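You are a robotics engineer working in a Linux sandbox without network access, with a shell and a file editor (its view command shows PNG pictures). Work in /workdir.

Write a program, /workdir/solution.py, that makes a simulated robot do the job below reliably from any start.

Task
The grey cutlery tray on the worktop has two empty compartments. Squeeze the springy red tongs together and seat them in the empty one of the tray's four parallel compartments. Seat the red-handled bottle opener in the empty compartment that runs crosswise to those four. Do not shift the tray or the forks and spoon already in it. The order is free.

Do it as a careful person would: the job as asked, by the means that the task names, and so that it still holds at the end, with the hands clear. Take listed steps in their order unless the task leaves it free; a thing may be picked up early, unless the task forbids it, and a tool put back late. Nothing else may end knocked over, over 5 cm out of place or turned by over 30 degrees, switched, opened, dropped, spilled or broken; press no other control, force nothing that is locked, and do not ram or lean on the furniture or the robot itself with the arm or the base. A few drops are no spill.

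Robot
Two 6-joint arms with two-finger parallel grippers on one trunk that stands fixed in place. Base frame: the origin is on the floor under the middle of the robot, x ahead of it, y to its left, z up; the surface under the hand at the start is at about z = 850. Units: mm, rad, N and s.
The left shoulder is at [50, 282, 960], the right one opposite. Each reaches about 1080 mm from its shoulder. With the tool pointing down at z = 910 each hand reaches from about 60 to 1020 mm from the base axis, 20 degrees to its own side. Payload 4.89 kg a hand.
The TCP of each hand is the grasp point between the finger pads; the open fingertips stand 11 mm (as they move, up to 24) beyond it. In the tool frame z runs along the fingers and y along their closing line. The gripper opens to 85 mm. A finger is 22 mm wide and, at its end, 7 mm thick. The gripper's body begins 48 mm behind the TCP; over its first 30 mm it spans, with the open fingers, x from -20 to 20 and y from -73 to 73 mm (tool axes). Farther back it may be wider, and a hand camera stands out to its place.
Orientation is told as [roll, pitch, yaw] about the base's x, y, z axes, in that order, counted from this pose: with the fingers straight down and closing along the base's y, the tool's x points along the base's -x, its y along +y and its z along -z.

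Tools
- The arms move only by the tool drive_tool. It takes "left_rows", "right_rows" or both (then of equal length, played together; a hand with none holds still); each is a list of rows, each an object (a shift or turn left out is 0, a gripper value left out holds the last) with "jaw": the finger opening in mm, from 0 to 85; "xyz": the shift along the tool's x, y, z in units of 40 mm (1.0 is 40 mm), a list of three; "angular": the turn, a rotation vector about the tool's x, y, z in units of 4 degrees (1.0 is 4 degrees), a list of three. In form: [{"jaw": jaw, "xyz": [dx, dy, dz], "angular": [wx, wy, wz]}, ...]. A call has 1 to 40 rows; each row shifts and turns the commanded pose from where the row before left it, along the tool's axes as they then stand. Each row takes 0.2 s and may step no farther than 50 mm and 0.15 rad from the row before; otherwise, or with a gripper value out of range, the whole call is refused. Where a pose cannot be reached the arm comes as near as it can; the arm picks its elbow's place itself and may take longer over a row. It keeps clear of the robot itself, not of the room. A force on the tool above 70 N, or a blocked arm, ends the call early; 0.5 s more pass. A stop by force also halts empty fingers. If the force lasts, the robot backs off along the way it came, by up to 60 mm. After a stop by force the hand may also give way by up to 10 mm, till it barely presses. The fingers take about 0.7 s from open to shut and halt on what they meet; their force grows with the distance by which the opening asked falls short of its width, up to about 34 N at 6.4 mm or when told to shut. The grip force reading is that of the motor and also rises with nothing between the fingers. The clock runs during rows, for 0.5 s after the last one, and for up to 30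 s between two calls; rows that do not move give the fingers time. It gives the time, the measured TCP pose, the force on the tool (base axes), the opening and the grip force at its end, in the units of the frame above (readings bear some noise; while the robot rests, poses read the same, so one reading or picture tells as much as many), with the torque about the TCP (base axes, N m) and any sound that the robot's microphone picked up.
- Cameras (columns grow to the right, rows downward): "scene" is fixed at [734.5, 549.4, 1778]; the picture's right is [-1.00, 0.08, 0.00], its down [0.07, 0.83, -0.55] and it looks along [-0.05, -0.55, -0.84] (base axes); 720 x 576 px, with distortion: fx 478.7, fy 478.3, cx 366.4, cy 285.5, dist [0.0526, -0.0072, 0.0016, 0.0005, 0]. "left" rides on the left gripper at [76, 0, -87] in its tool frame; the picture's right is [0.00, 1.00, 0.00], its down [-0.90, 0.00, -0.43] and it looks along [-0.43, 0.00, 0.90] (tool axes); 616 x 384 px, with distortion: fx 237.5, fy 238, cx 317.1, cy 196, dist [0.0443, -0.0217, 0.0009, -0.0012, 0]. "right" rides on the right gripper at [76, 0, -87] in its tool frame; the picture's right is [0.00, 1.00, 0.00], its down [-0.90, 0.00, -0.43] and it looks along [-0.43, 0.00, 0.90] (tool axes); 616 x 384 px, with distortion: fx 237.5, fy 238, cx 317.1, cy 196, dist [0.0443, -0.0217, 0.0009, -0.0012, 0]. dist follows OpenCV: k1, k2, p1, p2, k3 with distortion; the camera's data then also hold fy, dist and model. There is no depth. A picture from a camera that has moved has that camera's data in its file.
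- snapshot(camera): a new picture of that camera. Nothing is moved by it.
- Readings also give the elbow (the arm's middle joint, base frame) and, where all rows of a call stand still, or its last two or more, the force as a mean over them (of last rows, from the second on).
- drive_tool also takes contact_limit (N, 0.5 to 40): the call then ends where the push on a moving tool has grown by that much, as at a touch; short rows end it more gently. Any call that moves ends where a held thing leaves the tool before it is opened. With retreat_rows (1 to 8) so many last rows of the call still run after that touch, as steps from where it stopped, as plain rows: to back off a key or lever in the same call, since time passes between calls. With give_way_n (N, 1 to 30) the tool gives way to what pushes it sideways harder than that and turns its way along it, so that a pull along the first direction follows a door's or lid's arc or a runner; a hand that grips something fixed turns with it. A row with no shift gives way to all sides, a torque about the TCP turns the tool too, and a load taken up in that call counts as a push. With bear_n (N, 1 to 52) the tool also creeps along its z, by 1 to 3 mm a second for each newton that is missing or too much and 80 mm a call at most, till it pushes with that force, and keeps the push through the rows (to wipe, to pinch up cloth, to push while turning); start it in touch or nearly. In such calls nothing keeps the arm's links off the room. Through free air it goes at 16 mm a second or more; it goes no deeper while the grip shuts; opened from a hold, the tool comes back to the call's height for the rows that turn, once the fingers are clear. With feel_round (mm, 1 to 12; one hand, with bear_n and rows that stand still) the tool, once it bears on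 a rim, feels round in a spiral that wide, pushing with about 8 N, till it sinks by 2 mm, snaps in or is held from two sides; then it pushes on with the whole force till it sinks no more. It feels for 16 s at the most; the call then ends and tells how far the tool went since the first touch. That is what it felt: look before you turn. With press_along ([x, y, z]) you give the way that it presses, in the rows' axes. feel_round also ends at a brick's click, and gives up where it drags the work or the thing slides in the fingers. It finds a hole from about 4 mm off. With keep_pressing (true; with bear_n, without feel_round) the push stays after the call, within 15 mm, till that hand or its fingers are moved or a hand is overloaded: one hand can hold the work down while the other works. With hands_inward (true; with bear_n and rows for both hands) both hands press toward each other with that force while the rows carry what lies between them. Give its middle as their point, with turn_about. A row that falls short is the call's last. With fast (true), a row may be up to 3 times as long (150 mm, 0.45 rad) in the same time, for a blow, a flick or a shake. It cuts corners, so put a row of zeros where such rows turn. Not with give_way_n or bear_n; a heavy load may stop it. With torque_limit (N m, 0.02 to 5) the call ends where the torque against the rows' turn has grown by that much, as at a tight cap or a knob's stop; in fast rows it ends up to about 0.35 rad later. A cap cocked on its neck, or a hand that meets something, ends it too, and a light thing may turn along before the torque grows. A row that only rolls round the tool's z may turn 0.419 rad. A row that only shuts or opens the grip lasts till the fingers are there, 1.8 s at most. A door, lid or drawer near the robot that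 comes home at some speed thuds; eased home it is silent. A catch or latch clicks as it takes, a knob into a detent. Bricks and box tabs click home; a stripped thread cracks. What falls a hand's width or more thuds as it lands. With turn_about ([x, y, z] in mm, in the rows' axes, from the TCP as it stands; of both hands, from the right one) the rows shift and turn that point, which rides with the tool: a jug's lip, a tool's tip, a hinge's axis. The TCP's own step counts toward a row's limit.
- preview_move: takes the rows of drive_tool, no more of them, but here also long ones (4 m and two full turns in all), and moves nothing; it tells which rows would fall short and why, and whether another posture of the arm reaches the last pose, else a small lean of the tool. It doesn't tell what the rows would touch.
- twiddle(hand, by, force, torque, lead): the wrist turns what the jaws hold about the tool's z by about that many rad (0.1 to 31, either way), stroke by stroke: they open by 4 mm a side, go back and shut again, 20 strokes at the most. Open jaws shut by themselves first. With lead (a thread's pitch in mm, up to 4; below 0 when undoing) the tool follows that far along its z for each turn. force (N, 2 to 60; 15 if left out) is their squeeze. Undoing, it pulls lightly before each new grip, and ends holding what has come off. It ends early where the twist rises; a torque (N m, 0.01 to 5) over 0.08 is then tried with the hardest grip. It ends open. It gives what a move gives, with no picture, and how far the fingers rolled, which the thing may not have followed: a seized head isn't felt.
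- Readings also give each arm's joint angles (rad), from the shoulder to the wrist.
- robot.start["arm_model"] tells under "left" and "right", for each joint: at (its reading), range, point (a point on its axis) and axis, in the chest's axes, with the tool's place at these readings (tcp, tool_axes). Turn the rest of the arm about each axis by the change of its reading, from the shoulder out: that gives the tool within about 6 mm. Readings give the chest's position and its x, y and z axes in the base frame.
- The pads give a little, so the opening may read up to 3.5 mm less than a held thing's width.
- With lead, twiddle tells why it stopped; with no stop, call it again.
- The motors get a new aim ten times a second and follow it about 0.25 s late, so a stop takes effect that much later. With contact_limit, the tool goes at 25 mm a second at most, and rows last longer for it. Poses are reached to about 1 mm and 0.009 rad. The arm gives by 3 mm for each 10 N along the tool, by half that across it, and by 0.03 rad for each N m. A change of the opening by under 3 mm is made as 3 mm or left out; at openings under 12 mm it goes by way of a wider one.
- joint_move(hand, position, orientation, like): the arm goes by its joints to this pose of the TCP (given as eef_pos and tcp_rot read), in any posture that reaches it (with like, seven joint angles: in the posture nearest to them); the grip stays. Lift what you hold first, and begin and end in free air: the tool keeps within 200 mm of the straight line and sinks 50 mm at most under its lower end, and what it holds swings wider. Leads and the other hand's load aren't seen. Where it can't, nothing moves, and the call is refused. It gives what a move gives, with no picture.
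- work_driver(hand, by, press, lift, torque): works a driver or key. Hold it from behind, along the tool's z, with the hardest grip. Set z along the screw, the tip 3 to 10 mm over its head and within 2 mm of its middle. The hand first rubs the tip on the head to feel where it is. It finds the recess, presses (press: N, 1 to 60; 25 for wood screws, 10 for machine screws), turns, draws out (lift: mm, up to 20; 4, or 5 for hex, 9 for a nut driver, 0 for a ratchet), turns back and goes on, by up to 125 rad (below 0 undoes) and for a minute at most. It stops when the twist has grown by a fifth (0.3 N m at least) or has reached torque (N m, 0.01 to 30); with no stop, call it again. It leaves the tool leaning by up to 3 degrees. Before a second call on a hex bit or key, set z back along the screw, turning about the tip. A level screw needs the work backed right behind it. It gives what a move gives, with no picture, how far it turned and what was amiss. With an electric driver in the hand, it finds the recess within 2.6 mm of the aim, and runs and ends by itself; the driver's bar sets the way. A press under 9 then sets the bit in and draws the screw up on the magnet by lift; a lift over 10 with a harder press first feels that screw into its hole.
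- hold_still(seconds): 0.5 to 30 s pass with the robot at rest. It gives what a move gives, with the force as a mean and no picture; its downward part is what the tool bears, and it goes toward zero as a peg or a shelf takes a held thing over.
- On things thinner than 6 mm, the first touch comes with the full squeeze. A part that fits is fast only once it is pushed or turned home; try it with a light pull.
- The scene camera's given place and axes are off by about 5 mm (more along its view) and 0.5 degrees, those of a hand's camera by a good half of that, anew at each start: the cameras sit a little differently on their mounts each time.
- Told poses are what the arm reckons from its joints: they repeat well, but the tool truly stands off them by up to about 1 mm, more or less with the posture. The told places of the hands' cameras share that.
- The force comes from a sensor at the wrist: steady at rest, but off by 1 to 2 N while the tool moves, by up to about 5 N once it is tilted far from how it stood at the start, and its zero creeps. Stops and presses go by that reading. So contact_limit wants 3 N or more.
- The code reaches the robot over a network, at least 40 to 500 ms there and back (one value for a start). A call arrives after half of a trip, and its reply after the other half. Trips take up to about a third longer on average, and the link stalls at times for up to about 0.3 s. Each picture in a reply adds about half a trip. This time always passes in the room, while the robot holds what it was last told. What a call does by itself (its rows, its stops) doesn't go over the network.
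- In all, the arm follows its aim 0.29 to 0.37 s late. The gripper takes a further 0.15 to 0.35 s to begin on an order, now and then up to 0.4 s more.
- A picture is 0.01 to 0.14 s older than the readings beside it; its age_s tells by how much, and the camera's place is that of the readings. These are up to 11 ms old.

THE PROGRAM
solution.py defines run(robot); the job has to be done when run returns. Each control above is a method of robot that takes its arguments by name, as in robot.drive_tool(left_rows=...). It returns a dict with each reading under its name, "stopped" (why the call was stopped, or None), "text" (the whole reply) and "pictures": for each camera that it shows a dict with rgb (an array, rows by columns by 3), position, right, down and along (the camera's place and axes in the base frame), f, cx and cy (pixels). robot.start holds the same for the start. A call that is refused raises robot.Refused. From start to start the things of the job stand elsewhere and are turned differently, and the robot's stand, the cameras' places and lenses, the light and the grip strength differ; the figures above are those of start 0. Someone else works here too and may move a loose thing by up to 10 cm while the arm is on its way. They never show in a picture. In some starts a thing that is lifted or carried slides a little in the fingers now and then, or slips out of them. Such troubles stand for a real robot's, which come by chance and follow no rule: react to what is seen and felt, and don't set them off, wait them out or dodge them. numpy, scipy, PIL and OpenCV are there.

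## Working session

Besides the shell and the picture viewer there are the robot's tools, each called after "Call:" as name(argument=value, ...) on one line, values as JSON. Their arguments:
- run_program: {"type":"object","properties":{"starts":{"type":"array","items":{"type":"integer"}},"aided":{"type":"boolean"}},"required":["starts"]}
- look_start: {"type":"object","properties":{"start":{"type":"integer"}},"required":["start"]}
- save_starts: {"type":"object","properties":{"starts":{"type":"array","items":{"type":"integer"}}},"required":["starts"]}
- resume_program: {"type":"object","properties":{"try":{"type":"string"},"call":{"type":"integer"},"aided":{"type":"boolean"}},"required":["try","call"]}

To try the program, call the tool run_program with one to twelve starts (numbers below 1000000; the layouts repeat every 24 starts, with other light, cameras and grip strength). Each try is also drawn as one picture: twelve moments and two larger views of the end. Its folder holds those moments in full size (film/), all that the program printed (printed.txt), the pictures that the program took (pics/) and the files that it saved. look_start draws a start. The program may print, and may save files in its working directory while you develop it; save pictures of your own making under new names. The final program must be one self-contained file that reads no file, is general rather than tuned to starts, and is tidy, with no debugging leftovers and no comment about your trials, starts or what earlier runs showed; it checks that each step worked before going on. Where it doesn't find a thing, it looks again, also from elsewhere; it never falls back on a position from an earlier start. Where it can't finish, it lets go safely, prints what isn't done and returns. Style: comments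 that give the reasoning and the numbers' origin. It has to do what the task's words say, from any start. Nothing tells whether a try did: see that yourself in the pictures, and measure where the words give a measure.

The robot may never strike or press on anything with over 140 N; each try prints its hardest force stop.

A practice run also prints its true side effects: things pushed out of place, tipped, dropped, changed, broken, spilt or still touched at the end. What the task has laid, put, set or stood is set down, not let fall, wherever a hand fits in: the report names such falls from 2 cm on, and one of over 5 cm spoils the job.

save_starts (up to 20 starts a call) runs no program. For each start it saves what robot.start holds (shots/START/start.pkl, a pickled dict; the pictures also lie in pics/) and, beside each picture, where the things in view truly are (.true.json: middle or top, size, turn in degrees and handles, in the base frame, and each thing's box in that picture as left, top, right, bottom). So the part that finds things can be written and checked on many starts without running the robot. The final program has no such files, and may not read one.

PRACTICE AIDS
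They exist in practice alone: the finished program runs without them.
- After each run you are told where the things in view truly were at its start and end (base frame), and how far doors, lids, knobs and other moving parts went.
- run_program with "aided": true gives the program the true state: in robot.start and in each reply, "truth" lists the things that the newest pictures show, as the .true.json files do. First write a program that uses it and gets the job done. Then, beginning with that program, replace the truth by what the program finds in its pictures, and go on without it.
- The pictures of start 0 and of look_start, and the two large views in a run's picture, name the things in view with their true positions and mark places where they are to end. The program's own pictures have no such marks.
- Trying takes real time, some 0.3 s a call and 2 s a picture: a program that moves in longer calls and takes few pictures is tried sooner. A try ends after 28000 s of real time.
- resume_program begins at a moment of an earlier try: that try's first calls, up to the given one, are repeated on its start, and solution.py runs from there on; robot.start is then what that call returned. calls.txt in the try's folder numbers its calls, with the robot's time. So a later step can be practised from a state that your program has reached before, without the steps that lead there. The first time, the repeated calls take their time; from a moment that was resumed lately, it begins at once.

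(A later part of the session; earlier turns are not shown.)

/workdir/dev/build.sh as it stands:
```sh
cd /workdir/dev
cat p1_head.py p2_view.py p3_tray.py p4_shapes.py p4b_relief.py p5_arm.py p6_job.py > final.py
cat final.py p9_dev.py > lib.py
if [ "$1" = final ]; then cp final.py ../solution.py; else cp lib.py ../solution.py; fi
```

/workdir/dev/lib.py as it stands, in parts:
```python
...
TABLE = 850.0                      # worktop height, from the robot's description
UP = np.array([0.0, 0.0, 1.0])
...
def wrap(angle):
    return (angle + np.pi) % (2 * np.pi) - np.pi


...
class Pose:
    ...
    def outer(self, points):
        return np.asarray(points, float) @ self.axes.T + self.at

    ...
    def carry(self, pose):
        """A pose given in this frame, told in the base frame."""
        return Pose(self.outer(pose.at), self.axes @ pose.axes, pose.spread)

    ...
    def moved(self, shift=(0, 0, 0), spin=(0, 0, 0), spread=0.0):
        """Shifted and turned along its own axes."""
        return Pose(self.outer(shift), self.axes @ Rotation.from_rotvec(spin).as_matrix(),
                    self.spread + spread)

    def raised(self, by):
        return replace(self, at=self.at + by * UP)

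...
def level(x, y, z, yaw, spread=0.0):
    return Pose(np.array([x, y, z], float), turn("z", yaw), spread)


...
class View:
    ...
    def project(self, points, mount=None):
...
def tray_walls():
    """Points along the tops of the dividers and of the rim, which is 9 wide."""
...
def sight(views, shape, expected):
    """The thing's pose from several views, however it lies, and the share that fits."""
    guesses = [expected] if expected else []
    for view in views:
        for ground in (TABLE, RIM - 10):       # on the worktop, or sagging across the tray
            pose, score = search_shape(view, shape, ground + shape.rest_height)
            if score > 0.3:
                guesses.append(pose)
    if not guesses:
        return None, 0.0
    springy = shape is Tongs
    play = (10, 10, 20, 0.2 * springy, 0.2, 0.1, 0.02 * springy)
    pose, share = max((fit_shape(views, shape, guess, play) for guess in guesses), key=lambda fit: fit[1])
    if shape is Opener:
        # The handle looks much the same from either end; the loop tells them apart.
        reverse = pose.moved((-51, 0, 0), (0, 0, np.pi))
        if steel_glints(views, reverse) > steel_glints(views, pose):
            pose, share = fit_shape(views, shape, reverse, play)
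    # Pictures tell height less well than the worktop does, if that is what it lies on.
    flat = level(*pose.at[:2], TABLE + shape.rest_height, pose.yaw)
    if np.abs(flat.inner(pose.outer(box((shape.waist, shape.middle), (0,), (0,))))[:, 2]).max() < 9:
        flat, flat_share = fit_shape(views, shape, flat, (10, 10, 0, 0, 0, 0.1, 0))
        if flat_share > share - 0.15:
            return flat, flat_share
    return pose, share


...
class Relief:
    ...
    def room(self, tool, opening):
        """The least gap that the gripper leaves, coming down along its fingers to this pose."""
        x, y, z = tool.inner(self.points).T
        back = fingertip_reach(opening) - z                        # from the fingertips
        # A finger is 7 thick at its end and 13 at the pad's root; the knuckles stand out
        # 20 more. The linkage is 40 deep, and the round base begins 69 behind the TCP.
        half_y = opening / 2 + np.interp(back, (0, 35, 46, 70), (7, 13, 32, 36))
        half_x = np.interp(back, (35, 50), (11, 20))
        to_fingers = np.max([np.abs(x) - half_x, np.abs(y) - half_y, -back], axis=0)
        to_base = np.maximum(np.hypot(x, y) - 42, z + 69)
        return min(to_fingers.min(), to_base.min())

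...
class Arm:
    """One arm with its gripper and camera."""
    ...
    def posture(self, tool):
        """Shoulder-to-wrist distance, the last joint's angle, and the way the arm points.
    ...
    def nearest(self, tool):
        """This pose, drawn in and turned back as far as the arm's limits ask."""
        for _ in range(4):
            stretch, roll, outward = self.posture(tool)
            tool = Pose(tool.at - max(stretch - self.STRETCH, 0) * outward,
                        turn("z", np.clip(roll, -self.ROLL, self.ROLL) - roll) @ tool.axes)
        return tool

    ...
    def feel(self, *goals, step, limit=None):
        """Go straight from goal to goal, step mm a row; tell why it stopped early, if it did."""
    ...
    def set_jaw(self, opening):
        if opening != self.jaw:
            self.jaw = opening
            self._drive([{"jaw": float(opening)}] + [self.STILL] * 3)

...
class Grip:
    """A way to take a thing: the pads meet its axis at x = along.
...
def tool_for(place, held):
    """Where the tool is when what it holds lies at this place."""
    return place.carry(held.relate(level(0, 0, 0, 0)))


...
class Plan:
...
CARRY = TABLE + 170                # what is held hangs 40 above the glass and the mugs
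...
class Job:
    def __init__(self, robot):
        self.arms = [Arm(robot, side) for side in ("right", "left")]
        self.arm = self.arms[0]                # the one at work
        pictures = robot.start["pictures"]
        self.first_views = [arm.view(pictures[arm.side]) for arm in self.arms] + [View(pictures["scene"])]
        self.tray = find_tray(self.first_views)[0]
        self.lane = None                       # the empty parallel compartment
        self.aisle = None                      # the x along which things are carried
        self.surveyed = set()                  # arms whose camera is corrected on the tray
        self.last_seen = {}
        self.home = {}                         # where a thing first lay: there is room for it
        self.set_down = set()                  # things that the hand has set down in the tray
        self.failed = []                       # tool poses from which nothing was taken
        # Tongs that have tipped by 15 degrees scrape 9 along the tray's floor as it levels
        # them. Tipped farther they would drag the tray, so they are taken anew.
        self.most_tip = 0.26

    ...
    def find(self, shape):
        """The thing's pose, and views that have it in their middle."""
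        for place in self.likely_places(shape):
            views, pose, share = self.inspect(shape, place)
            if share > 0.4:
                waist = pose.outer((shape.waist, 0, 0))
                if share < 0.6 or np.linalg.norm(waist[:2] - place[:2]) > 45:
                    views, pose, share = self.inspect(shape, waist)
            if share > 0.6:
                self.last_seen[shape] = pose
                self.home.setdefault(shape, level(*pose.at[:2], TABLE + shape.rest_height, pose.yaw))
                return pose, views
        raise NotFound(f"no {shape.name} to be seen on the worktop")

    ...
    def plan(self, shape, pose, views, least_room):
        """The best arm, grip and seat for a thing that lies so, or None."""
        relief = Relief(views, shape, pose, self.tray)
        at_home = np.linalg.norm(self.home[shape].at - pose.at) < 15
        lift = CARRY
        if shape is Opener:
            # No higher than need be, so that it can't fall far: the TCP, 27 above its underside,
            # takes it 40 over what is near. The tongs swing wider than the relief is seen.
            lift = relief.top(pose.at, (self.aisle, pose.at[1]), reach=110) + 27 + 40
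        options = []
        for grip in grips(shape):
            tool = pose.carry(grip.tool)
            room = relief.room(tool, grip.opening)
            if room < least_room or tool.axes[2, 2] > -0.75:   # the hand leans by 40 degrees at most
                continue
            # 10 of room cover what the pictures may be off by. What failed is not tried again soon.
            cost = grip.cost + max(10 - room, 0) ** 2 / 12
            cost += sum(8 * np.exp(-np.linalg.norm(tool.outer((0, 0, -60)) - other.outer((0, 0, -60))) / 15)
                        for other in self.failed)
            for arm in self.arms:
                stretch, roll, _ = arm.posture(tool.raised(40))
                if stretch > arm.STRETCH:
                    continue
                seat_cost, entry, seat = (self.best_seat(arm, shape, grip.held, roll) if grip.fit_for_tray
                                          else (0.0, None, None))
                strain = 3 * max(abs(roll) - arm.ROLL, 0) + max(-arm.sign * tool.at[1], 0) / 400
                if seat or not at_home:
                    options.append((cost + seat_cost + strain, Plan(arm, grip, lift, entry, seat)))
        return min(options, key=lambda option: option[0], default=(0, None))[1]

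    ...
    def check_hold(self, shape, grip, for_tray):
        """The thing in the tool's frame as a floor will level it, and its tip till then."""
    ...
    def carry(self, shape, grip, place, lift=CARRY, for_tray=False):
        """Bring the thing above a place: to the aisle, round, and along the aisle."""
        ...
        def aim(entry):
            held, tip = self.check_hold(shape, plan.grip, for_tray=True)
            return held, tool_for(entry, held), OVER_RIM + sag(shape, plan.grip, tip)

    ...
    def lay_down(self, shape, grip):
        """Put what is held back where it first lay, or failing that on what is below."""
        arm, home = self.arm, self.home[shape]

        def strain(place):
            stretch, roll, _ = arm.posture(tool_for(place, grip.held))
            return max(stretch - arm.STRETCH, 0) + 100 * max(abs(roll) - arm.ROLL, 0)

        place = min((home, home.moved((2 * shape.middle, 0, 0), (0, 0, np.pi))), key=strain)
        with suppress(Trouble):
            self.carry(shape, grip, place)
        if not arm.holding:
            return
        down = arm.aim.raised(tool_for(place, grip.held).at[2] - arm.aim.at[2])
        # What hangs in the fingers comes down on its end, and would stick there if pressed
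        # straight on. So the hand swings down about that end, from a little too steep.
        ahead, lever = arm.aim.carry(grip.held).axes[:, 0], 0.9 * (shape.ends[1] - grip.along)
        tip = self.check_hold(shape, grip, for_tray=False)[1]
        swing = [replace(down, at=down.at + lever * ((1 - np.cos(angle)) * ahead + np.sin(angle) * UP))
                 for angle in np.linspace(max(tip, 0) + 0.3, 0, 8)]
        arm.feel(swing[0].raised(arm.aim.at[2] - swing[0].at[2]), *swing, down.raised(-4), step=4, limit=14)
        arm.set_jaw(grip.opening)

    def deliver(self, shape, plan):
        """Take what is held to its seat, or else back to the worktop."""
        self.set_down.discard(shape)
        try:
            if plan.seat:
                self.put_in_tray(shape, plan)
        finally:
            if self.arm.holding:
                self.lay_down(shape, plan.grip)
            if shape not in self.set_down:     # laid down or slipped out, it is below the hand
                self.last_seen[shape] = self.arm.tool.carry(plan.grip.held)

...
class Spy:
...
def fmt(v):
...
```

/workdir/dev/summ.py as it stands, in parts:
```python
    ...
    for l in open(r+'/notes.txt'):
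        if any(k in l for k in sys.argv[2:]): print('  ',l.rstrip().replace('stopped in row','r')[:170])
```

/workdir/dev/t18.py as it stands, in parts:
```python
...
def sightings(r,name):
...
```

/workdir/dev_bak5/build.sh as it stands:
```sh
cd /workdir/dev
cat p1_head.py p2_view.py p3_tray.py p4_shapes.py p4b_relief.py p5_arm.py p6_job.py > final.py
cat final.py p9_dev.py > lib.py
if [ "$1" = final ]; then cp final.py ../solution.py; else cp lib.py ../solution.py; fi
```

```bash
cd /workdir/dev; python - <<'E'
p=open('p4b_relief.py').read()
def sub(a,b):
    global p
    assert p.count(a)==1,a
    p=p.replace(a,b)
sub("""        # 20 more. The linkage is 40 deep, and the round base begins 69 behind the TCP.
        half_y = opening / 2 + np.interp(back, (0, 35, 46, 70), (7, 13, 32, 36))
""","""        # 20 more, and the cranks behind them 62 (shut) to 73 (open) from the middle.
        # The linkage is 40 deep, and the round base begins 69 behind the TCP.
        half_y = np.interp(back, (0, 35, 46, 98), (*(opening / 2 + np.array([7, 13, 32])), 62 + opening / 8))
""")
open('p4b_relief.py','w').write(p)
p=open('p6_job.py').read()
sub("""        self.home = {}                         # where a thing first lay: there is room for it
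""","""        self.home = {}                         # where a thing first lay, and what stands around
""")
sub("""                self.home.setdefault(shape, level(*pose.at[:2], TABLE + shape.rest_height, pose.yaw))
""","")
sub("""        at_home = np.linalg.norm(self.home[shape].at - pose.at) < 15
""","""        flat = level(*pose.at[:2], TABLE + shape.rest_height, pose.yaw)
        home, _ = self.home.setdefault(shape, (flat, relief))
        at_home = np.linalg.norm(home.at - pose.at) < 15
""")
sub("""        arm, home = self.arm, self.home[shape]

        def strain(place):
            stretch, roll, _ = arm.posture(tool_for(place, grip.held))
            return max(stretch - arm.STRETCH, 0) + 100 * max(abs(roll) - arm.ROLL, 0)

        place = min((home, home.moved((2 * shape.middle, 0, 0), (0, 0, np.pi))), key=strain)
""","""        arm, (home, relief) = self.arm, self.home[shape]

        def misfit(place):
            \"\"\"In mm: how far the arm misses this place, and how much room the hand lacks there.\"\"\"
            tool = tool_for(place, grip.held)
            reached = arm.nearest(tool)
            return (np.linalg.norm(reached.at - tool.at) + 100 * abs(wrap(reached.yaw - tool.yaw))
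                    + 3 * max(10 - relief.room(reached, grip.opening), 0))

        place = min((home, home.moved((2 * shape.middle, 0, 0), (0, 0, np.pi))), key=misfit)
""")
sub("""        # What hangs in the fingers comes down on its end, and would stick there if pressed
        # straight on. So the hand swings down about that end, from a little too steep.
""","""        # What hangs in the fingers comes down on its end, and would stick there if pressed
        # straight on. So the hand swings down about that end. The swing begins a little
        # too steep and is 1.4 times too wide, so that the end trails and never jams.
""")
sub("lever * ((1 - np.cos(angle)) * ahead","lever * (1.4 * (1 - np.cos(angle)) * ahead")
sub("down.raised(-4), step=4, limit=14)","down.raised(-4), step=4, limit=20)")
open('p6_job.py','w').write(p)
E
sh build.sh; sed -n 1,1p ../runs/031_start117/notes.txt
cat > r5.py <<'E'

def run(robot):
    robot = Spy(robot)
    job = object.__new__(Job)
    job.arms = [Arm(robot, s) for s in ("right", "left")]
    arm = job.arm = job.arms[0]
    arm.jaw = 0
    job.tray, job.aisle, home = level(549.5, 49, 0, np.radians(87.5)), 520, level(590.1, -389.3, 865, np.radians(119))
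    relief = object.__new__(Relief); relief.points = job.tray.outer(tray_walls())
    job.lane, job.surveyed, job.last_seen, job.home, job.set_down, job.failed, job.most_tip = 3, {arm}, {}, {Tongs: (home, relief)}, set(), [], 0.26
    old = arm.set_jaw
    def tell():
        t = [t for t in robot.snapshot(camera="right")["truth"] if t["name"] == "tongs"][0]
        print(arm.tool.at, t["centre"], t["yaw"], t["tilt"])
    arm.set_jaw = lambda o: (tell(), old(o), tell())
    job.deliver(Tongs, Plan(arm, Grip(Tongs, 98.0, 0, 0.3, -0.15, True), CARRY))
E
cat lib.py r5.py > ../solution.py; python - <<'E'
import sys; sys.path.insert(0,'/workdir/dev')
from lib import *
print(fmt(Grip(Tongs, 98.0, 0, 0.3, -0.15, True).tool))
E
```

```text
9 t18 survey right [549.4 48.4] 87.49 3 524.38 [0.3 -1.4 1.9] [-0.143 0.145 0.081]
[92.2 2.8 18.5][171.0 -17.0 2.6]
```

Call:
resume_program(try="031_start117", call=25, aided=true)

```text
start 117: the program ran to its end; ended at 74 s after 10 calls; force stops 0; side effects: none; picture: runs/032_start117/film.png
truly, at the start (base frame, mm): tongs middle [516.0, -286.0, 865.0], turned 119.0 degrees; cutlery tray top [587.0, 149.0, 854.0], turned 87.0 degrees; bottle opener middle [416.0, 445.0, 862.0], turned 101.0 degrees; cutlery tray top [411.0, 55.0, 854.0], turned 87.0 degrees; fork middle [588.0, -69.0, 865.0], turned 177.0 degrees; fork middle [568.0, -40.0, 865.0], turned 177.0 degrees; sponge middle [680.0, 480.0, 866.0]; fork middle [562.0, 0.0, 865.0], turned 177.0 degrees; fork middle [599.0, 27.0, 865.0], turned 177.0 degrees; cutlery tray middle [549.0, 49.0, 875.0], turned 87.0 degrees; cereal bowl middle [710.0, 320.0, 884.0], turned -90.0 degrees; spoon middle [596.0, 80.0, 863.0], turned 179.0 degrees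; tumbler middle [665.0, -290.0, 896.0], turned -90.0 degrees; sink plug middle [810.0, 530.0, 863.0], turned -90.0 degrees; slice of bread middle [659.0, 710.0, 863.0]; side plate middle [660.0, 710.0, 860.0], turned -90.0 degrees
truly, at the end (base frame, mm): tongs middle [521.0, -244.0, 913.0], turned 147.0 degrees; cutlery tray top [587.0, 150.0, 854.0], turned 87.0 degrees; bottle opener middle [416.0, 445.0, 862.0], turned 101.0 degrees; cutlery tray top [411.0, 57.0, 854.0], turned 87.0 degrees; fork middle [588.0, -68.0, 865.0], turned 177.0 degrees; fork middle [567.0, -39.0, 865.0], turned 177.0 degrees; tumbler middle [665.0, -291.0, 896.0], turned -90.0 degrees; fork middle [561.0, 2.0, 865.0], turned 177.0 degrees; fork middle [599.0, 28.0, 865.0], turned 177.0 degrees; cutlery tray middle [549.0, 50.0, 875.0], turned 87.0 degrees; sponge middle [680.0, 480.0, 866.0]; spoon middle [596.0, 81.0, 863.0], turned 179.0 degrees; toaster cancel button middle [775.0, -290.0, 888.0], slid to -0.0 (shut 0.0, open 2.0); mug middle [675.0, -460.0, 897.0], turned -110.0 degrees; toaster browning dial middle [771.0, -350.0, 888.0], turned to 100.0 degrees (shut 0.0, open 250.0); cereal bowl middle [710.0, 320.0, 884.0], turned -90.0 degrees
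truly, parts that move: toaster cancel button slides from 0 (shut) to 2 (open) mm: -0 at the start, -0 to -0 on the way, -0 at the end; toaster browning dial turns from 0 (shut) to 250 (open) degrees: 100 at the start, 100 to 100 on the way, 100 at the end; toaster lever slides from 0 (shut) to 76 (open) mm: -0 at the start, -0 to -0 on the way, -0 at the end; top right drawer slides from 0 (shut) to 400 (open) mm: 0 at the start, 0 to 0 on the way, 0 at the end
[ 481.7 -193.4 1038.4] [472.0, -173.0, 996.0] 108.0 50
[ 481.3 -192.2 1037.9] [521.0, -244.0, 913.0] 147.0 21
```

```bash
cd /workdir/runs; sed 's/stopped in row/r/' 032_start117/notes.txt | cut -c1-140 | head -12
```

```text
1 t53 held -3.50 52.00 0.94 T[516.0, -290.0, 1098.0] 106.0 51
3 t55 held -3.25 52.00 0.95 T[512.0, -290.0, 1107.0] 106.0 51
5 t57 held -4.00 51.50 0.94 T[537.0, -288.0, 1107.0] 107.0 51
7 t71 stop 20 [481.7 -193.4 1038.4] r 25 (right hand): the forc [0.7 -1.1 0.8]
10 t74 lay_down 
```

```bash
cd /workdir/dev; python - <<'E'
p=open('p6_job.py').read()
a=p.index("        if not arm.holding:\n            return\n");b=p.index("    def deliver")
p=p[:a]+'''        if not arm.holding:
            return
        # What hangs in the fingers comes down on its end, so that end is brought over its place.
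        tip = max(self.check_hold(shape, grip, for_tray=False)[1], 0)
        ahead, bottom = arm.aim.carry(grip.held).axes[:, 0], tool_for(place, grip.held).at[2]
        over = replace(arm.aim, at=arm.aim.at + 0.8 * (shape.ends[1] - grip.along) * (1 - np.cos(tip)) * ahead)
        arm.feel(over, over.raised(bottom - 4 - over.at[2]), step=3, limit=5)
        # Pressed straight on, the end would jam. The hand swings down about it, as if it
        # hung 0.25 steeper, so that it trails.
        height, steep = arm.tool.at[2] - bottom, tip + 0.25
        if height > 3:
            angles = np.linspace(steep, 0, 8)[1:, None]
            swing = (np.cos(steep) - np.cos(angles)) * ahead + (np.sin(angles) - np.sin(steep)) * UP
            arm.feel(*(replace(arm.aim, at=arm.aim.at + height / np.sin(steep) * way) for way in swing),
                     step=4, limit=14)
        arm.set_jaw(grip.opening)

'''+p[b:]
open('p6_job.py','w').write(p)
E
sh build.sh; cat lib.py r5.py > ../solution.py
```

```text
(no output)
```

Call:
resume_program(try="031_start117", call=25, aided=true)

```text
start 117: the program ran to its end; ended at 84 s after 12 calls; force stops 0; side effects: none; picture: runs/033_start117/film.png
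truly, at the start (base frame, mm): tongs middle [516.0, -286.0, 865.0], turned 119.0 degrees; cutlery tray top [587.0, 149.0, 854.0], turned 87.0 degrees; bottle opener middle [416.0, 445.0, 862.0], turned 101.0 degrees; cutlery tray top [411.0, 55.0, 854.0], turned 87.0 degrees; fork middle [588.0, -69.0, 865.0], turned 177.0 degrees; fork middle [568.0, -40.0, 865.0], turned 177.0 degrees; sponge middle [680.0, 480.0, 866.0]; fork middle [562.0, 0.0, 865.0], turned 177.0 degrees; fork middle [599.0, 27.0, 865.0], turned 177.0 degrees; cutlery tray middle [549.0, 49.0, 875.0], turned 87.0 degrees; cereal bowl middle [710.0, 320.0, 884.0], turned -90.0 degrees; spoon middle [596.0, 80.0, 863.0], turned 179.0 degrees; tumbler middle [665.0, -290.0, 896.0], turned -90.0 degrees; sink plug middle [810.0, 530.0, 863.0], turned -90.0 degrees; slice of bread middle [659.0, 710.0, 863.0]; side plate middle [660.0, 710.0, 860.0], turned -90.0 degrees
truly, at the end (base frame, mm): tongs middle [528.0, -310.0, 865.0], turned 120.0 degrees; cutlery tray top [587.0, 149.0, 854.0], turned 87.0 degrees; bottle opener middle [416.0, 445.0, 862.0], turned 101.0 degrees; cutlery tray top [411.0, 55.0, 854.0], turned 87.0 degrees; tumbler middle [665.0, -290.0, 896.0], turned -90.0 degrees; mug middle [675.0, -460.0, 897.0], turned -110.0 degrees; toaster cancel button middle [775.0, -290.0, 888.0], slid to -0.0 (shut 0.0, open 2.0); fork middle [588.0, -69.0, 865.0], turned 177.0 degrees; fork middle [568.0, -40.0, 865.0], turned 177.0 degrees; sponge middle [680.0, 480.0, 866.0]; top right drawer middle [592.0, -68.0, 689.0], slid to 0.0 (shut 0.0, open 400.0); fork middle [562.0, 0.0, 865.0], turned 177.0 degrees; toaster lever middle [881.0, -320.0, 976.0], slid to -0.0 (shut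 0.0, open 76.0); toaster middle [912.0, -320.0, 945.0], turned -90.0 degrees; fork middle [599.0, 27.0, 865.0], turned 177.0 degrees; cereal bowl middle [710.0, 320.0, 884.0], turned -90.0 degrees
truly, parts that move: toaster cancel button slides from 0 (shut) to 2 (open) mm: -0 at the start, -0 to -0 on the way, -0 at the end; toaster lever slides from 0 (shut) to 76 (open) mm: -0 at the start, -0 to -0 on the way, -0 at the end; toaster browning dial turns from 0 (shut) to 250 (open) degrees: 100 at the start, 100 to 100 on the way, 100 at the end; top right drawer slides from 0 (shut) to 400 (open) mm: 0 at the start, 0 to 0 on the way, 0 at the end
[ 558.4 -333.6  884.9] [543.0, -301.0, 871.0] 111.0 3
[ 558.3 -333.1  884. ] [528.0, -310.0, 865.0] 120.0 0
```

```bash
cd /workdir/runs; sed 's/stopped in row/r/' 033_start117/notes.txt | cut -c1-140 | head -12
```

```text
1 t53 held 1.50 47.50 0.95 T[513.0, -286.0, 1101.0] 107.0 47
3 t55 held 1.75 47.50 0.95 T[510.0, -285.0, 1102.0] 107.0 48
5 t57 held 1.75 47.50 0.96 T[534.0, -284.0, 1102.0] 108.0 47
7 t72 stop 5 [526.1 -273.6 998.3] r 26 (right hand): the forc [0.500 0.000 0.500]
12 t84 lay_down 
```

```bash
cd /workdir/dev; cat t19.py; python - <<'E'
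import sys; sys.path.insert(0,'.')
from t18 import *
S=list(sightings('../runs/023_start15','tongs'))
ims=[]
for n,V,p,T in S[1:4:2]:
    row=[]
    for v in V:
        c=v.project(np.array([640,-180,875.]))
        M=np.array([[2,0,200-2*c[0]],[0,2,200-2*c[1]]])
        row.append(cv2.warpAffine(v.rgb,M,(400,400),flags=cv2.INTER_CUBIC))
    ims.append(np.hstack(row))
cv2.imwrite('m0.png',np.vstack(ims)[...,::-1])
E
```

```text
from t18 import *
import time
for n,V,p,T in list(sightings('../runs/023_start15','tongs'))[1:12]:
    t=time.time()
    G=[]
    for v in V:
        for g in (TABLE,RIM-10):
            q,sc=search_shape(v,Tongs,g+15)
            if q is not None: G.append((sc,q))
    out=[]
    for sc,q in G:
        s=level(*q.at[:2],TABLE+8,q.yaw).moved(spin=(0,-0.113,0)).moved(spin=(np.pi/2,0,0))
        r,sh=fit_shape(V,Tongs,s,(10,10,20,0.2,0.2,0.1,0.02))
        out.append((sh,sc,r,q))
    out.sort(key=lambda o:-o[0])
    print(n,fmt(V[1].origin),[f'{o[0]:.2f}/{o[1]:.2f}' for o in out],fmt(out[0][2]) if out else '', '%.1f'%(time.time()-t))
```

View /workdir/dev/m0.png

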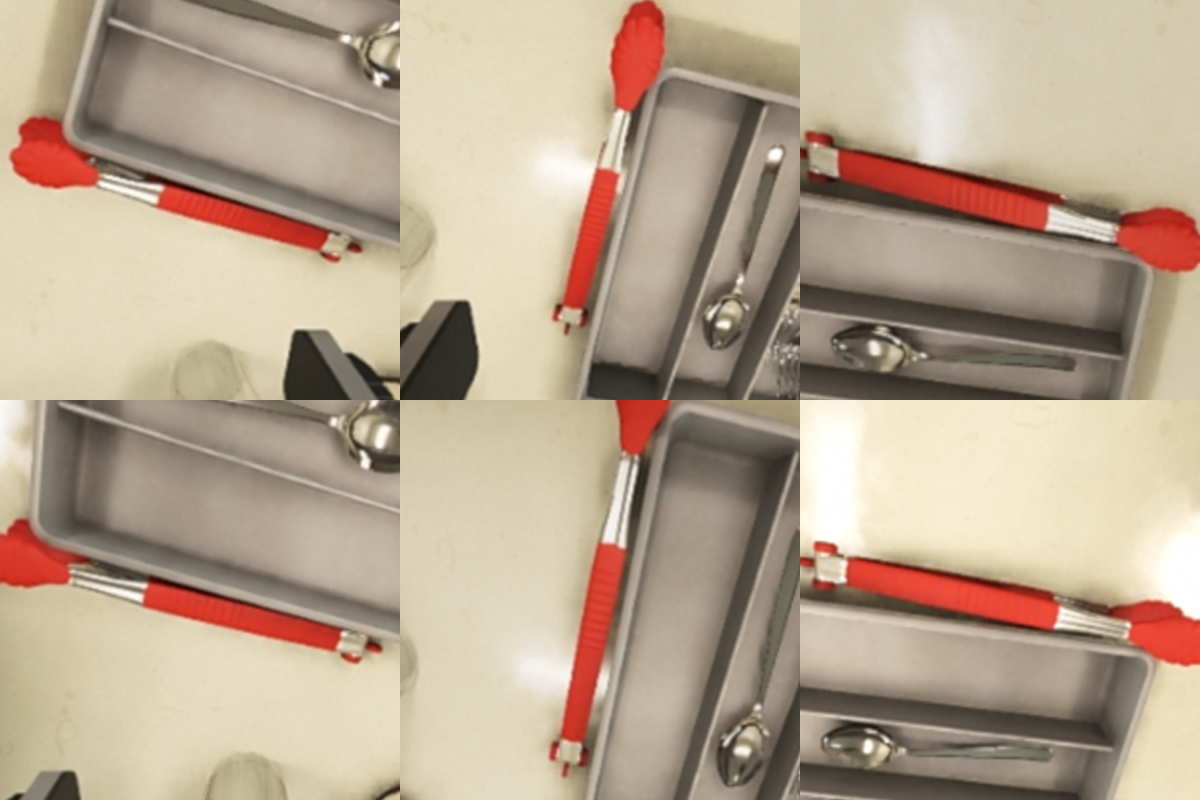

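```bash
cd /workdir/dev; cat build.sh; wc -l p*.py; cat p6_job.py
```

```text
cd /workdir/dev
cat p1_head.py p2_view.py p3_tray.py p4_shapes.py p4b_relief.py p5_arm.py p6_job.py > final.py
cat final.py p9_dev.py > lib.py
if [ "$1" = final ]; then cp final.py ../solution.py; else cp lib.py ../solution.py; fi
   90 p1_head.py
  114 p2_view.py
  167 p3_tray.py
  222 p4_shapes.py
   78 p4b_relief.py
  130 p5_arm.py
  429 p6_job.py
   97 p9_dev.py
 1327 total
# ---------------------------------------------------------------- grips and seats

class Grip:
    """A way to take a thing: the pads meet its axis at x = along.

    Pitch leans the hand away from its camera, roll leans it across the thing.
    A thing that isn't held fit for the tray is first moved to where it can be.
    """

    def __init__(self, shape, along, camera_side, pitch, roll, fit_for_tray):
        self.along, self.fit_for_tray = along, fit_for_tray
        self.cost = abs(along - shape.waist) / 40 + abs(pitch) + 2 * abs(roll) + camera_side / 50 + 5 * (not fit_for_tray)
        # A pad is 22 wide; 7 of air are left on either side.
        self.opening = round(2 * float(shape.half_width(along + 11))) + 14
        # Shut fingertips stand 24 beyond the TCP. They end just past the thing's axis,
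        # which keeps them off the worktop and their thick roots above the tray's walls.
        back = (0, 0, -shape.rest_height / 2 - 10.6 - 10 * abs(roll))
        upright = pointing_down(along, 0, 0, camera_side).moved(spin=(0, pitch, 0))
        self.tool = replace(upright, axes=turn("x", roll) @ upright.axes).moved(back)
        # The tongs line up with the pads as these shut, and the opener's handle is round.
        self.held = upright.moved(back).relate(level(0, 0, 0, 0, shape.held_spread))


def grips(shape):
    rolls = (0, 0.15, -0.15, 0.3, -0.3)
    if shape is Opener:
        return [Grip(shape, shape.waist + shift, side, pitch, roll, True)
                for shift in (0, -15, -30, 10) for side in (0, np.pi) for pitch in (0, 0.15, 0.3) for roll in rolls]
    # Pitched by 0.3, the camera sees as far as the paddles, and so how the tongs are held.
    return [Grip(shape, shape.waist + shift, side, pitch, roll, (shift, side, pitch) == (0, 0, 0.3))
            for shift in range(-51, 52, 17) for side in (0, np.pi) for pitch in (0, 0.3) for roll in rolls]


def seats(shape, lane):
    """(cost, pose on the way in, seated pose) in the tray's frame."""
    height = FLOOR + shape.rest_height
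    if shape is Opener:
        # Off the middle, or with the hand leaning, an arm may reach where else it can't.
        # At 54 it is 11 from the end wall, which a slide in the fingers may use up.
        poses = [((x / 70) ** 2 + 5 * abs(roll), level(x, CROSS_MIDDLE, height, yaw).moved(spin=(roll, 0, 0)))
                 for yaw in (0, np.pi) for x in (0, 25, -25, 42, -42, 54, -54) for roll in (0, 0.08, -0.08)]
        return [(cost, pose, pose) for cost, pose in poses]
    # The tongs are 272 long and the compartment 274. Slanted by 8 degrees they are
    # 3 shorter, and still 7 clear of the walls.
    middles = [level(lane_middle(lane), np.mean(LANE_ENDS), height, yaw, shape.seated_spread)
               for yaw in (np.pi / 2, -np.pi / 2)]
    return [(0.0, *(middle.moved(spin=(0, 0, angle)).moved((-shape.middle, 0, 0)) for angle in (slant, 0)))
            for middle in middles for slant in np.radians((8, -8))]


def tool_for(place, held):
    """Where the tool is when what it holds lies at this place."""
    return place.carry(held.relate(level(0, 0, 0, 0)))


def sag(shape, grip, tip):
    """How far the lower end hangs down when the thing has tipped in the fingers by this angle."""
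    return max((end - grip.along) * np.sin(tip) for end in shape.ends)


@dataclass(frozen=True)
class Plan:
    arm: Arm
    grip: Grip
    lift: float                                # the hand's height on its way to the aisle
    entry: Pose = None                         # without these the thing is only moved
    seat: Pose = None


# ---------------------------------------------------------------- the job

LOOKOUT = TABLE + 270              # the camera sees the whole tray; the fingers clear the toaster
CARRY = TABLE + 170                # what is held hangs 40 above the glass and the mugs
OVER_RIM = RIM - FLOOR + 10        # above its seat, where a thing is still clear of the tray
PARK = (480, 470)                  # to the arm's own side, out of the other's way
ATTEMPTS = 10


class Job:
    def __init__(self, robot):
        self.arms = [Arm(robot, side) for side in ("right", "left")]
        self.arm = self.arms[0]                # the one at work
        pictures = robot.start["pictures"]
        self.first_views = [arm.view(pictures[arm.side]) for arm in self.arms] + [View(pictures["scene"])]
        self.tray = find_tray(self.first_views)[0]
        self.lane = None                       # the empty parallel compartment
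        self.aisle = None                      # the x along which things are carried
        self.surveyed = set()                  # arms whose camera is corrected on the tray
        self.last_seen = {}
        self.home = {}                         # where a thing first lay, and what stands around
        self.set_down = set()                  # things that the hand has set down in the tray
        self.failed = []                       # tool poses from which nothing was taken
        # Tongs that have tipped by 15 degrees scrape 9 along the tray's floor as it levels
        # them. Tipped farther they would drag the tray, so they are taken anew.
        self.most_tip = 0.26

    # ---- looking

    def park(self, arm):
        place = pointing_down(PARK[0], arm.sign * PARK[1], LOOKOUT, np.pi)
        if np.linalg.norm(arm.aim.at - place.at) > 5:
            arm.rise(LOOKOUT - 40)
            arm.move(place)

    def use(self, arm):
        """Give this arm the room, and see that its camera is corrected."""
        for other in self.arms:
            if other is not arm:
                self.park(other)
        self.arm = arm
        if arm not in self.surveyed:
            self.survey()

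    def orbit(self, place):
        """Three views of a place, the camera swinging round it on the wrist."""
        arm = self.arm
        arm.rise(LOOKOUT - 40)
        arm.set_jaw(85)
        centre = pointing_down(min(place[0], 850), place[1], LOOKOUT, 0)       # short of the wall's things
        centre = Pose(centre.at, turn("z", -arm.posture(centre)[1]) @ centre.axes)
        views = []
        for swing in np.array([1.5, 0, -1.5]) * np.copysign(1, arm.posture(arm.aim)[1]):
            arm.move(Pose(centre.at, turn("z", swing) @ centre.axes))
            views.append(arm.look())
        return views

    def survey(self):
        """Find the tray and its empty compartment, and correct the camera on it."""
        for place in (self.tray.at, (600, 0), (600, 250), (600, -250)):
            self.arm.mount[:] = 0
            views = self.orbit(place)
            tray, share = find_tray(views)
            if share > 0.2 and np.linalg.norm(tray.at[:2] - place[:2]) > 60:
                views = self.orbit(tray.at)
                tray, share = find_tray(views)
            tray, share = fit_tray(views, tray, calibrate=True)
            # Bare plastic gives about 0.01, cutlery 0.1 or more.
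            clutter = np.nan_to_num(lane_clutter(views, tray), nan=1)
            if share > 0.6 and (self.lane is not None or clutter.min() < 0.06):
                self.tray = tray
                self.lane = int(clutter.argmin()) if self.lane is None else self.lane
                # 170 from the edge, what slips out stays on the worktop, and the tongs can be
                # turned without meeting the toaster and the kettle, which stand 400 back.
                self.aisle = np.clip(front_edge(views, tray) + 170, tray.at[0] - 150, tray.at[0] + 30)
                self.surveyed.add(self.arm)
                return
        raise NotFound("no tray with an empty compartment is to be seen")

    def follow_tray(self, views):
        """Correct the tray's pose, if these views show it; tell whether they do."""
        tray, share = fit_tray(views, self.tray)
        if share > 0.5:
            self.tray = tray
        return share > 0.5

    def likely_places(self, shape):
        if shape in self.last_seen:
            yield self.last_seen[shape].outer((shape.waist, 0, 0))
        pose, score = max((search_shape(view, shape, TABLE + shape.rest_height) for view in self.first_views),
                          key=lambda find: find[1])
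        if score > 0.3:
            yield pose.outer((shape.waist, 0, 0))
        for aside in (0, -300, 300, -550, 550):                # along the worktop, views overlapping
            yield self.tray.at + (-100, aside, 0)

    def inspect(self, shape, place):
        def effort(arm):
            return arm.posture(pointing_down(*place[:2], LOOKOUT, 0))[0] - 120 * (arm is self.arm)

        self.use(min(self.arms, key=effort))
        views = self.orbit(place)
        return views, *sight(views, shape, self.last_seen.get(shape))

    def find(self, shape):
        """The thing's pose, and views that have it in their middle."""
        for place in self.likely_places(shape):
            views, pose, share = self.inspect(shape, place)
            if share > 0.4:
                waist = pose.outer((shape.waist, 0, 0))
                if share < 0.6 or np.linalg.norm(waist[:2] - place[:2]) > 45:
                    views, pose, share = self.inspect(shape, waist)
            if share > 0.6:
                self.last_seen[shape] = pose
                return pose, views
        raise NotFound(f"no {shape.name} to be seen on the worktop")

    def is_seated(self, shape, pose):
        ends = np.array(shape.ends)
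        corners = np.vstack([np.c_[ends, side * shape.half_width(ends, pose.spread), 0 * ends] for side in (-1, 1)])
        x, y, z = self.tray.inner(pose.outer(corners)).T
        if shape is Tongs:
            across, along, half_length = x - lane_middle(self.lane), y - np.mean(LANE_ENDS), np.ptp(LANE_ENDS) / 2
        else:
            across, along, half_length = y - CROSS_MIDDLE, x, CROSS_HALF_LENGTH
        # The slack is for the pictures; an end that rests on a wall lies about 40 higher.
        return (np.abs(across).max() < LANE_PITCH / 2 + 10 and np.abs(along).max() < half_length + 10
                and z.max() < FLOOR + shape.rest_height + 22)

    # ---- choosing

    def best_seat(self, arm, shape, held, roll):
        """Cost, entry and seat for a thing held so, the last joint being rolled so now."""
        options = [(8.0, None, None)]
        for cost, entry, seat in seats(shape, self.lane):
            stretches, rolls, _ = zip(*(arm.posture(tool_for(self.tray.carry(pose), held).raised(OVER_RIM))
                                        for pose in (entry, seat)))
            if max(stretches) < arm.STRETCH - 3 and np.abs(rolls).max() < arm.ROLL - 0.03 and np.ptp(rolls) < 1:
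                options.append((cost + max(max(stretches) - 760, 0) / 300 + abs(rolls[0] - roll) / 30, entry, seat))
        return min(options, key=lambda option: option[0])

    def plan(self, shape, pose, views, least_room):
        """The best arm, grip and seat for a thing that lies so, or None."""
        relief = Relief(views, shape, pose, self.tray)
        flat = level(*pose.at[:2], TABLE + shape.rest_height, pose.yaw)
        home, _ = self.home.setdefault(shape, (flat, relief))
        at_home = np.linalg.norm(home.at - pose.at) < 15
        lift = CARRY
        if shape is Opener:
            # No higher than need be, so that it can't fall far: the TCP, 27 above its underside,
            # takes it 40 over what is near. The tongs swing wider than the relief is seen.
            lift = relief.top(pose.at, (self.aisle, pose.at[1]), reach=110) + 27 + 40
        options = []
        for grip in grips(shape):
            tool = pose.carry(grip.tool)
            room = relief.room(tool, grip.opening)
            if room < least_room or tool.axes[2, 2] > -0.75:   # the hand leans by 40 degrees at most
                continue
            # 10 of room cover what the pictures may be off by. What failed is not tried again soon.
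            cost = grip.cost + max(10 - room, 0) ** 2 / 12
            cost += sum(8 * np.exp(-np.linalg.norm(tool.outer((0, 0, -60)) - other.outer((0, 0, -60))) / 15)
                        for other in self.failed)
            for arm in self.arms:
                stretch, roll, _ = arm.posture(tool.raised(40))
                if stretch > arm.STRETCH:
                    continue
                seat_cost, entry, seat = (self.best_seat(arm, shape, grip.held, roll) if grip.fit_for_tray
                                          else (0.0, None, None))
                strain = 3 * max(abs(roll) - arm.ROLL, 0) + max(-arm.sign * tool.at[1], 0) / 400
                if seat or not at_home:
                    options.append((cost + seat_cost + strain, Plan(arm, grip, lift, entry, seat)))
        return min(options, key=lambda option: option[0], default=(0, None))[1]

    # ---- handling

    def confirm(self, shape, pose):
        """The thing's pose from near by; someone may have moved it meanwhile."""
        seen, share = fit_shape([self.arm.look()], shape, pose, (5, 5, 0, 0, 0, 0.05, 0))
        ends = box(shape.ends, (0,), (0,))
        if share < 0.5 or np.abs(seen.outer(ends) - pose.outer(ends)).max() > 10:
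            raise Trouble(f"the {shape.name} no longer lay where seen")
        return seen

    def pick(self, shape, pose, grip):
        arm = self.arm
        tool = pose.carry(grip.tool)
        ready = tool.moved((0, 0, -100))       # the fingertips are still above the glass and the mugs
        arm.set_jaw(grip.opening)
        arm.move(ready.raised(LOOKOUT - 30 - ready.at[2]), ready)
        try:
            pose = self.confirm(shape, pose)
            tool = pose.carry(grip.tool)
            arm.feel(tool.moved((0, 0, -90)), tool, step=4, limit=5)
            if np.linalg.norm(arm.tool.at - tool.at) > 5:
                raise Trouble(f"something was in the way to the {shape.name}")
            self.confirm(shape, pose)
            arm.set_jaw(0)
            # Any wider, and something else is pinched too: a wall of the tray, say.
            if not arm.holding or arm.opening > 2 * shape.half_width(grip.along, shape.held_spread) + 5:
                raise Trouble(f"the fingers did not shut on the {shape.name}")
        except Trouble:
            self.failed.append(tool)
            arm.set_jaw(grip.opening)
            arm.move(ready, step=10)
            raise

    def check_hold(self, shape, grip, for_tray):
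        """The thing in the tool's frame as a floor will level it, and its tip till then."""
        if not self.arm.holding:
            raise Trouble(f"the {shape.name} slipped out")
        if shape is Opener:
            return grip.held, 0.5              # hidden by the fingers; 30 degrees are allowed for
        slide, tip, share = fit_held_tongs(self.arm.look(), self.arm.tool.carry(grip.held), grip.along)
        if for_tray and share < 0.7:
            raise Trouble("could not see how the tongs lay in the fingers")
        if for_tray and abs(tip) > self.most_tip:
            self.most_tip += 0.15              # if they keep tipping, more is put up with
            raise Trouble("the tongs tipped in the fingers")
        # They can't hang steeper than 1 rad, where their hinge meets the gripper's body.
        return (grip.held, 1.0) if share < 0.7 else (grip.held.moved((slide, 0, 0)), tip)

    def carry(self, shape, grip, place, lift=CARRY, for_tray=False):
        """Bring the thing above a place: to the aisle, round, and along the aisle."""
        arm = self.arm
        goal = tool_for(place, grip.held)
        front, aside = self.aisle, arm.aim.at[1]

        def allowance():
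            return sag(shape, grip, self.check_hold(shape, grip, for_tray)[1]) * (shape is Tongs)

        arm.rise(lift)
        height = lift + allowance()
        arm.move(arm.aim.raised(height - arm.aim.at[2]), arm.brought_to(arm.aim, front, aside, height),
                 arm.brought_to(goal, front, aside, height))
        height = CARRY + allowance()
        arm.move(arm.brought_to(goal, front, aside, height), arm.brought_to(goal, front, goal.at[1], height),
                 goal.raised(height - goal.at[2]))

    def lower_into_tray(self, shape, plan):
        """Feel the way down to the compartment's floor; tell how the thing is held."""
        arm = self.arm

        def aim(entry):
            held, tip = self.check_hold(shape, plan.grip, for_tray=True)
            return held, tool_for(entry, held), OVER_RIM + sag(shape, plan.grip, tip)

        for shift in (0, 2, -2, 4):
            entry = self.tray.carry(plan.entry).moved((shift, 0, 0))
            _, down, above = aim(entry)
            arm.move(down.raised(above + 15), step=20)
            held, down, above = aim(entry)
            # The floor levels a sagging thing against the pads' friction, with 3 to 7 N.
            arm.feel(down.raised(above + 10), down.raised(OVER_RIM), down.raised(-4), step=2.5, limit=9)
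            # Caught on a wall with either end, it stops the hand at least 15 too high.
            if arm.holding and arm.tool.at[2] < down.at[2] + 12:
                return held
            arm.move(down.raised(above + 30), step=10)
        raise Trouble(f"the {shape.name} kept catching on the tray")

    def put_in_tray(self, shape, plan):
        arm, springy = self.arm, shape is Tongs
        # With the tongs the hand goes 40 farther first, so that the far rim is in sight.
        beyond = self.tray.carry(plan.entry).moved((40 * springy, 0, 0))
        self.carry(shape, plan.grip, beyond, plan.lift, for_tray=True)
        # Seen from the very posture that sets the thing in, the arm's own error drops out.
        if not self.follow_tray([arm.look()]):
            self.surveyed.clear()
            raise Trouble("the tray was no longer where seen")
        held = self.lower_into_tray(shape, plan)
        seat = self.tray.carry(plan.seat)
        if springy:
            # Straightened 4 off the floor, so as not to drag the tray.
            down, lifted = tool_for(seat, held), arm.aim.raised(arm.tool.at[2] + 4 - arm.aim.at[2])
            arm.move(lifted, down.raised(lifted.at[2] - down.at[2]), step=2.5)
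            # Any lower, and the opening fingers' knuckles would wedge on the walls' tops.
            arm.feel(down.raised(2.5), step=1, limit=3)
        # The tongs' arms follow the pads until the walls hold them, and may still rub.
        # Toward the hinge they are narrower, so the fingers leave that way.
        arm.set_jaw(36 if springy else 29)
        away = replace(arm.aim, at=arm.aim.at - 25 * springy * seat.axes[:, 0]).raised(4)
        arm.move(away, away.raised(50), step=5)
        self.last_seen[shape] = seat
        self.set_down.add(shape)

    def lay_down(self, shape, grip):
        """Put what is held back where it first lay, or failing that on what is below."""
        arm, (home, relief) = self.arm, self.home[shape]

        def misfit(place):
            """In mm: how far the arm misses this place, and how much room the hand lacks there."""
            tool = tool_for(place, grip.held)
            reached = arm.nearest(tool)
            return (np.linalg.norm(reached.at - tool.at) + 100 * abs(wrap(reached.yaw - tool.yaw))
                    + 3 * max(10 - relief.room(reached, grip.opening), 0))

        place = min((home, home.moved((2 * shape.middle, 0, 0), (0, 0, np.pi))), key=misfit)
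        with suppress(Trouble):
            self.carry(shape, grip, place)
        if not arm.holding:
            return
        # What hangs in the fingers comes down on its end, so that end is brought over its place.
        tip = max(self.check_hold(shape, grip, for_tray=False)[1], 0)
        ahead, bottom = arm.aim.carry(grip.held).axes[:, 0], tool_for(place, grip.held).at[2]
        over = replace(arm.aim, at=arm.aim.at + 0.8 * (shape.ends[1] - grip.along) * (1 - np.cos(tip)) * ahead)
        arm.feel(over, over.raised(bottom - 4 - over.at[2]), step=3, limit=5)
        # Pressed straight on, the end would jam. The hand swings down about it, as if it
        # hung 0.25 steeper, so that it trails.
        height, steep = arm.tool.at[2] - bottom, tip + 0.25
        if height > 3:
            angles = np.linspace(steep, 0, 8)[1:, None]
            swing = (np.cos(steep) - np.cos(angles)) * ahead + (np.sin(angles) - np.sin(steep)) * UP
            arm.feel(*(replace(arm.aim, at=arm.aim.at + height / np.sin(steep) * way) for way in swing),
                     step=4, limit=14)
        arm.set_jaw(grip.opening)

    def deliver(self, shape, plan):
        """Take what is held to its seat, or else back to the worktop."""
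        self.set_down.discard(shape)
        try:
            if plan.seat:
                self.put_in_tray(shape, plan)
        finally:
            if self.arm.holding:
                self.lay_down(shape, plan.grip)
            if shape not in self.set_down:     # laid down or slipped out, it is below the hand
                self.last_seen[shape] = self.arm.tool.carry(plan.grip.held)

    def seat(self, shape):
        """Work on a thing until it is seen seated; tell whether it is."""
        for attempts_left in range(ATTEMPTS, -1, -1):
            try:
                pose, views = self.find(shape)
                self.follow_tray(views)
                seated = self.is_seated(shape, pose)
                if seated and shape in self.set_down or not attempts_left:
                    return seated
                # What has fallen into its place is taken again and set down, if the fingers fit in.
                plan = self.plan(shape, pose, views, least_room=0 if seated else -np.inf)
                if plan is None:
                    return seated
                self.use(plan.arm)
                self.pick(shape, pose, plan.grip)
                self.deliver(shape, plan)
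            except NotFound as trouble:
                print(f"Giving up: {trouble}.")
                break
            except Trouble as trouble:
                print(f"Looking again: {trouble}.")
        return False


def run(robot):
    job = Job(robot)
    # The tongs are looked at once more at the end, as the opener's turn may have upset them.
    seated = {shape.name: job.seat(shape) for shape in (Tongs, Opener, Tongs)}
    for arm in job.arms:
        with suppress(Trouble):
            job.park(arm)
    for name, done in seated.items():
        print(f"{name}: {'seated' if done else 'NOT seated'}")
```

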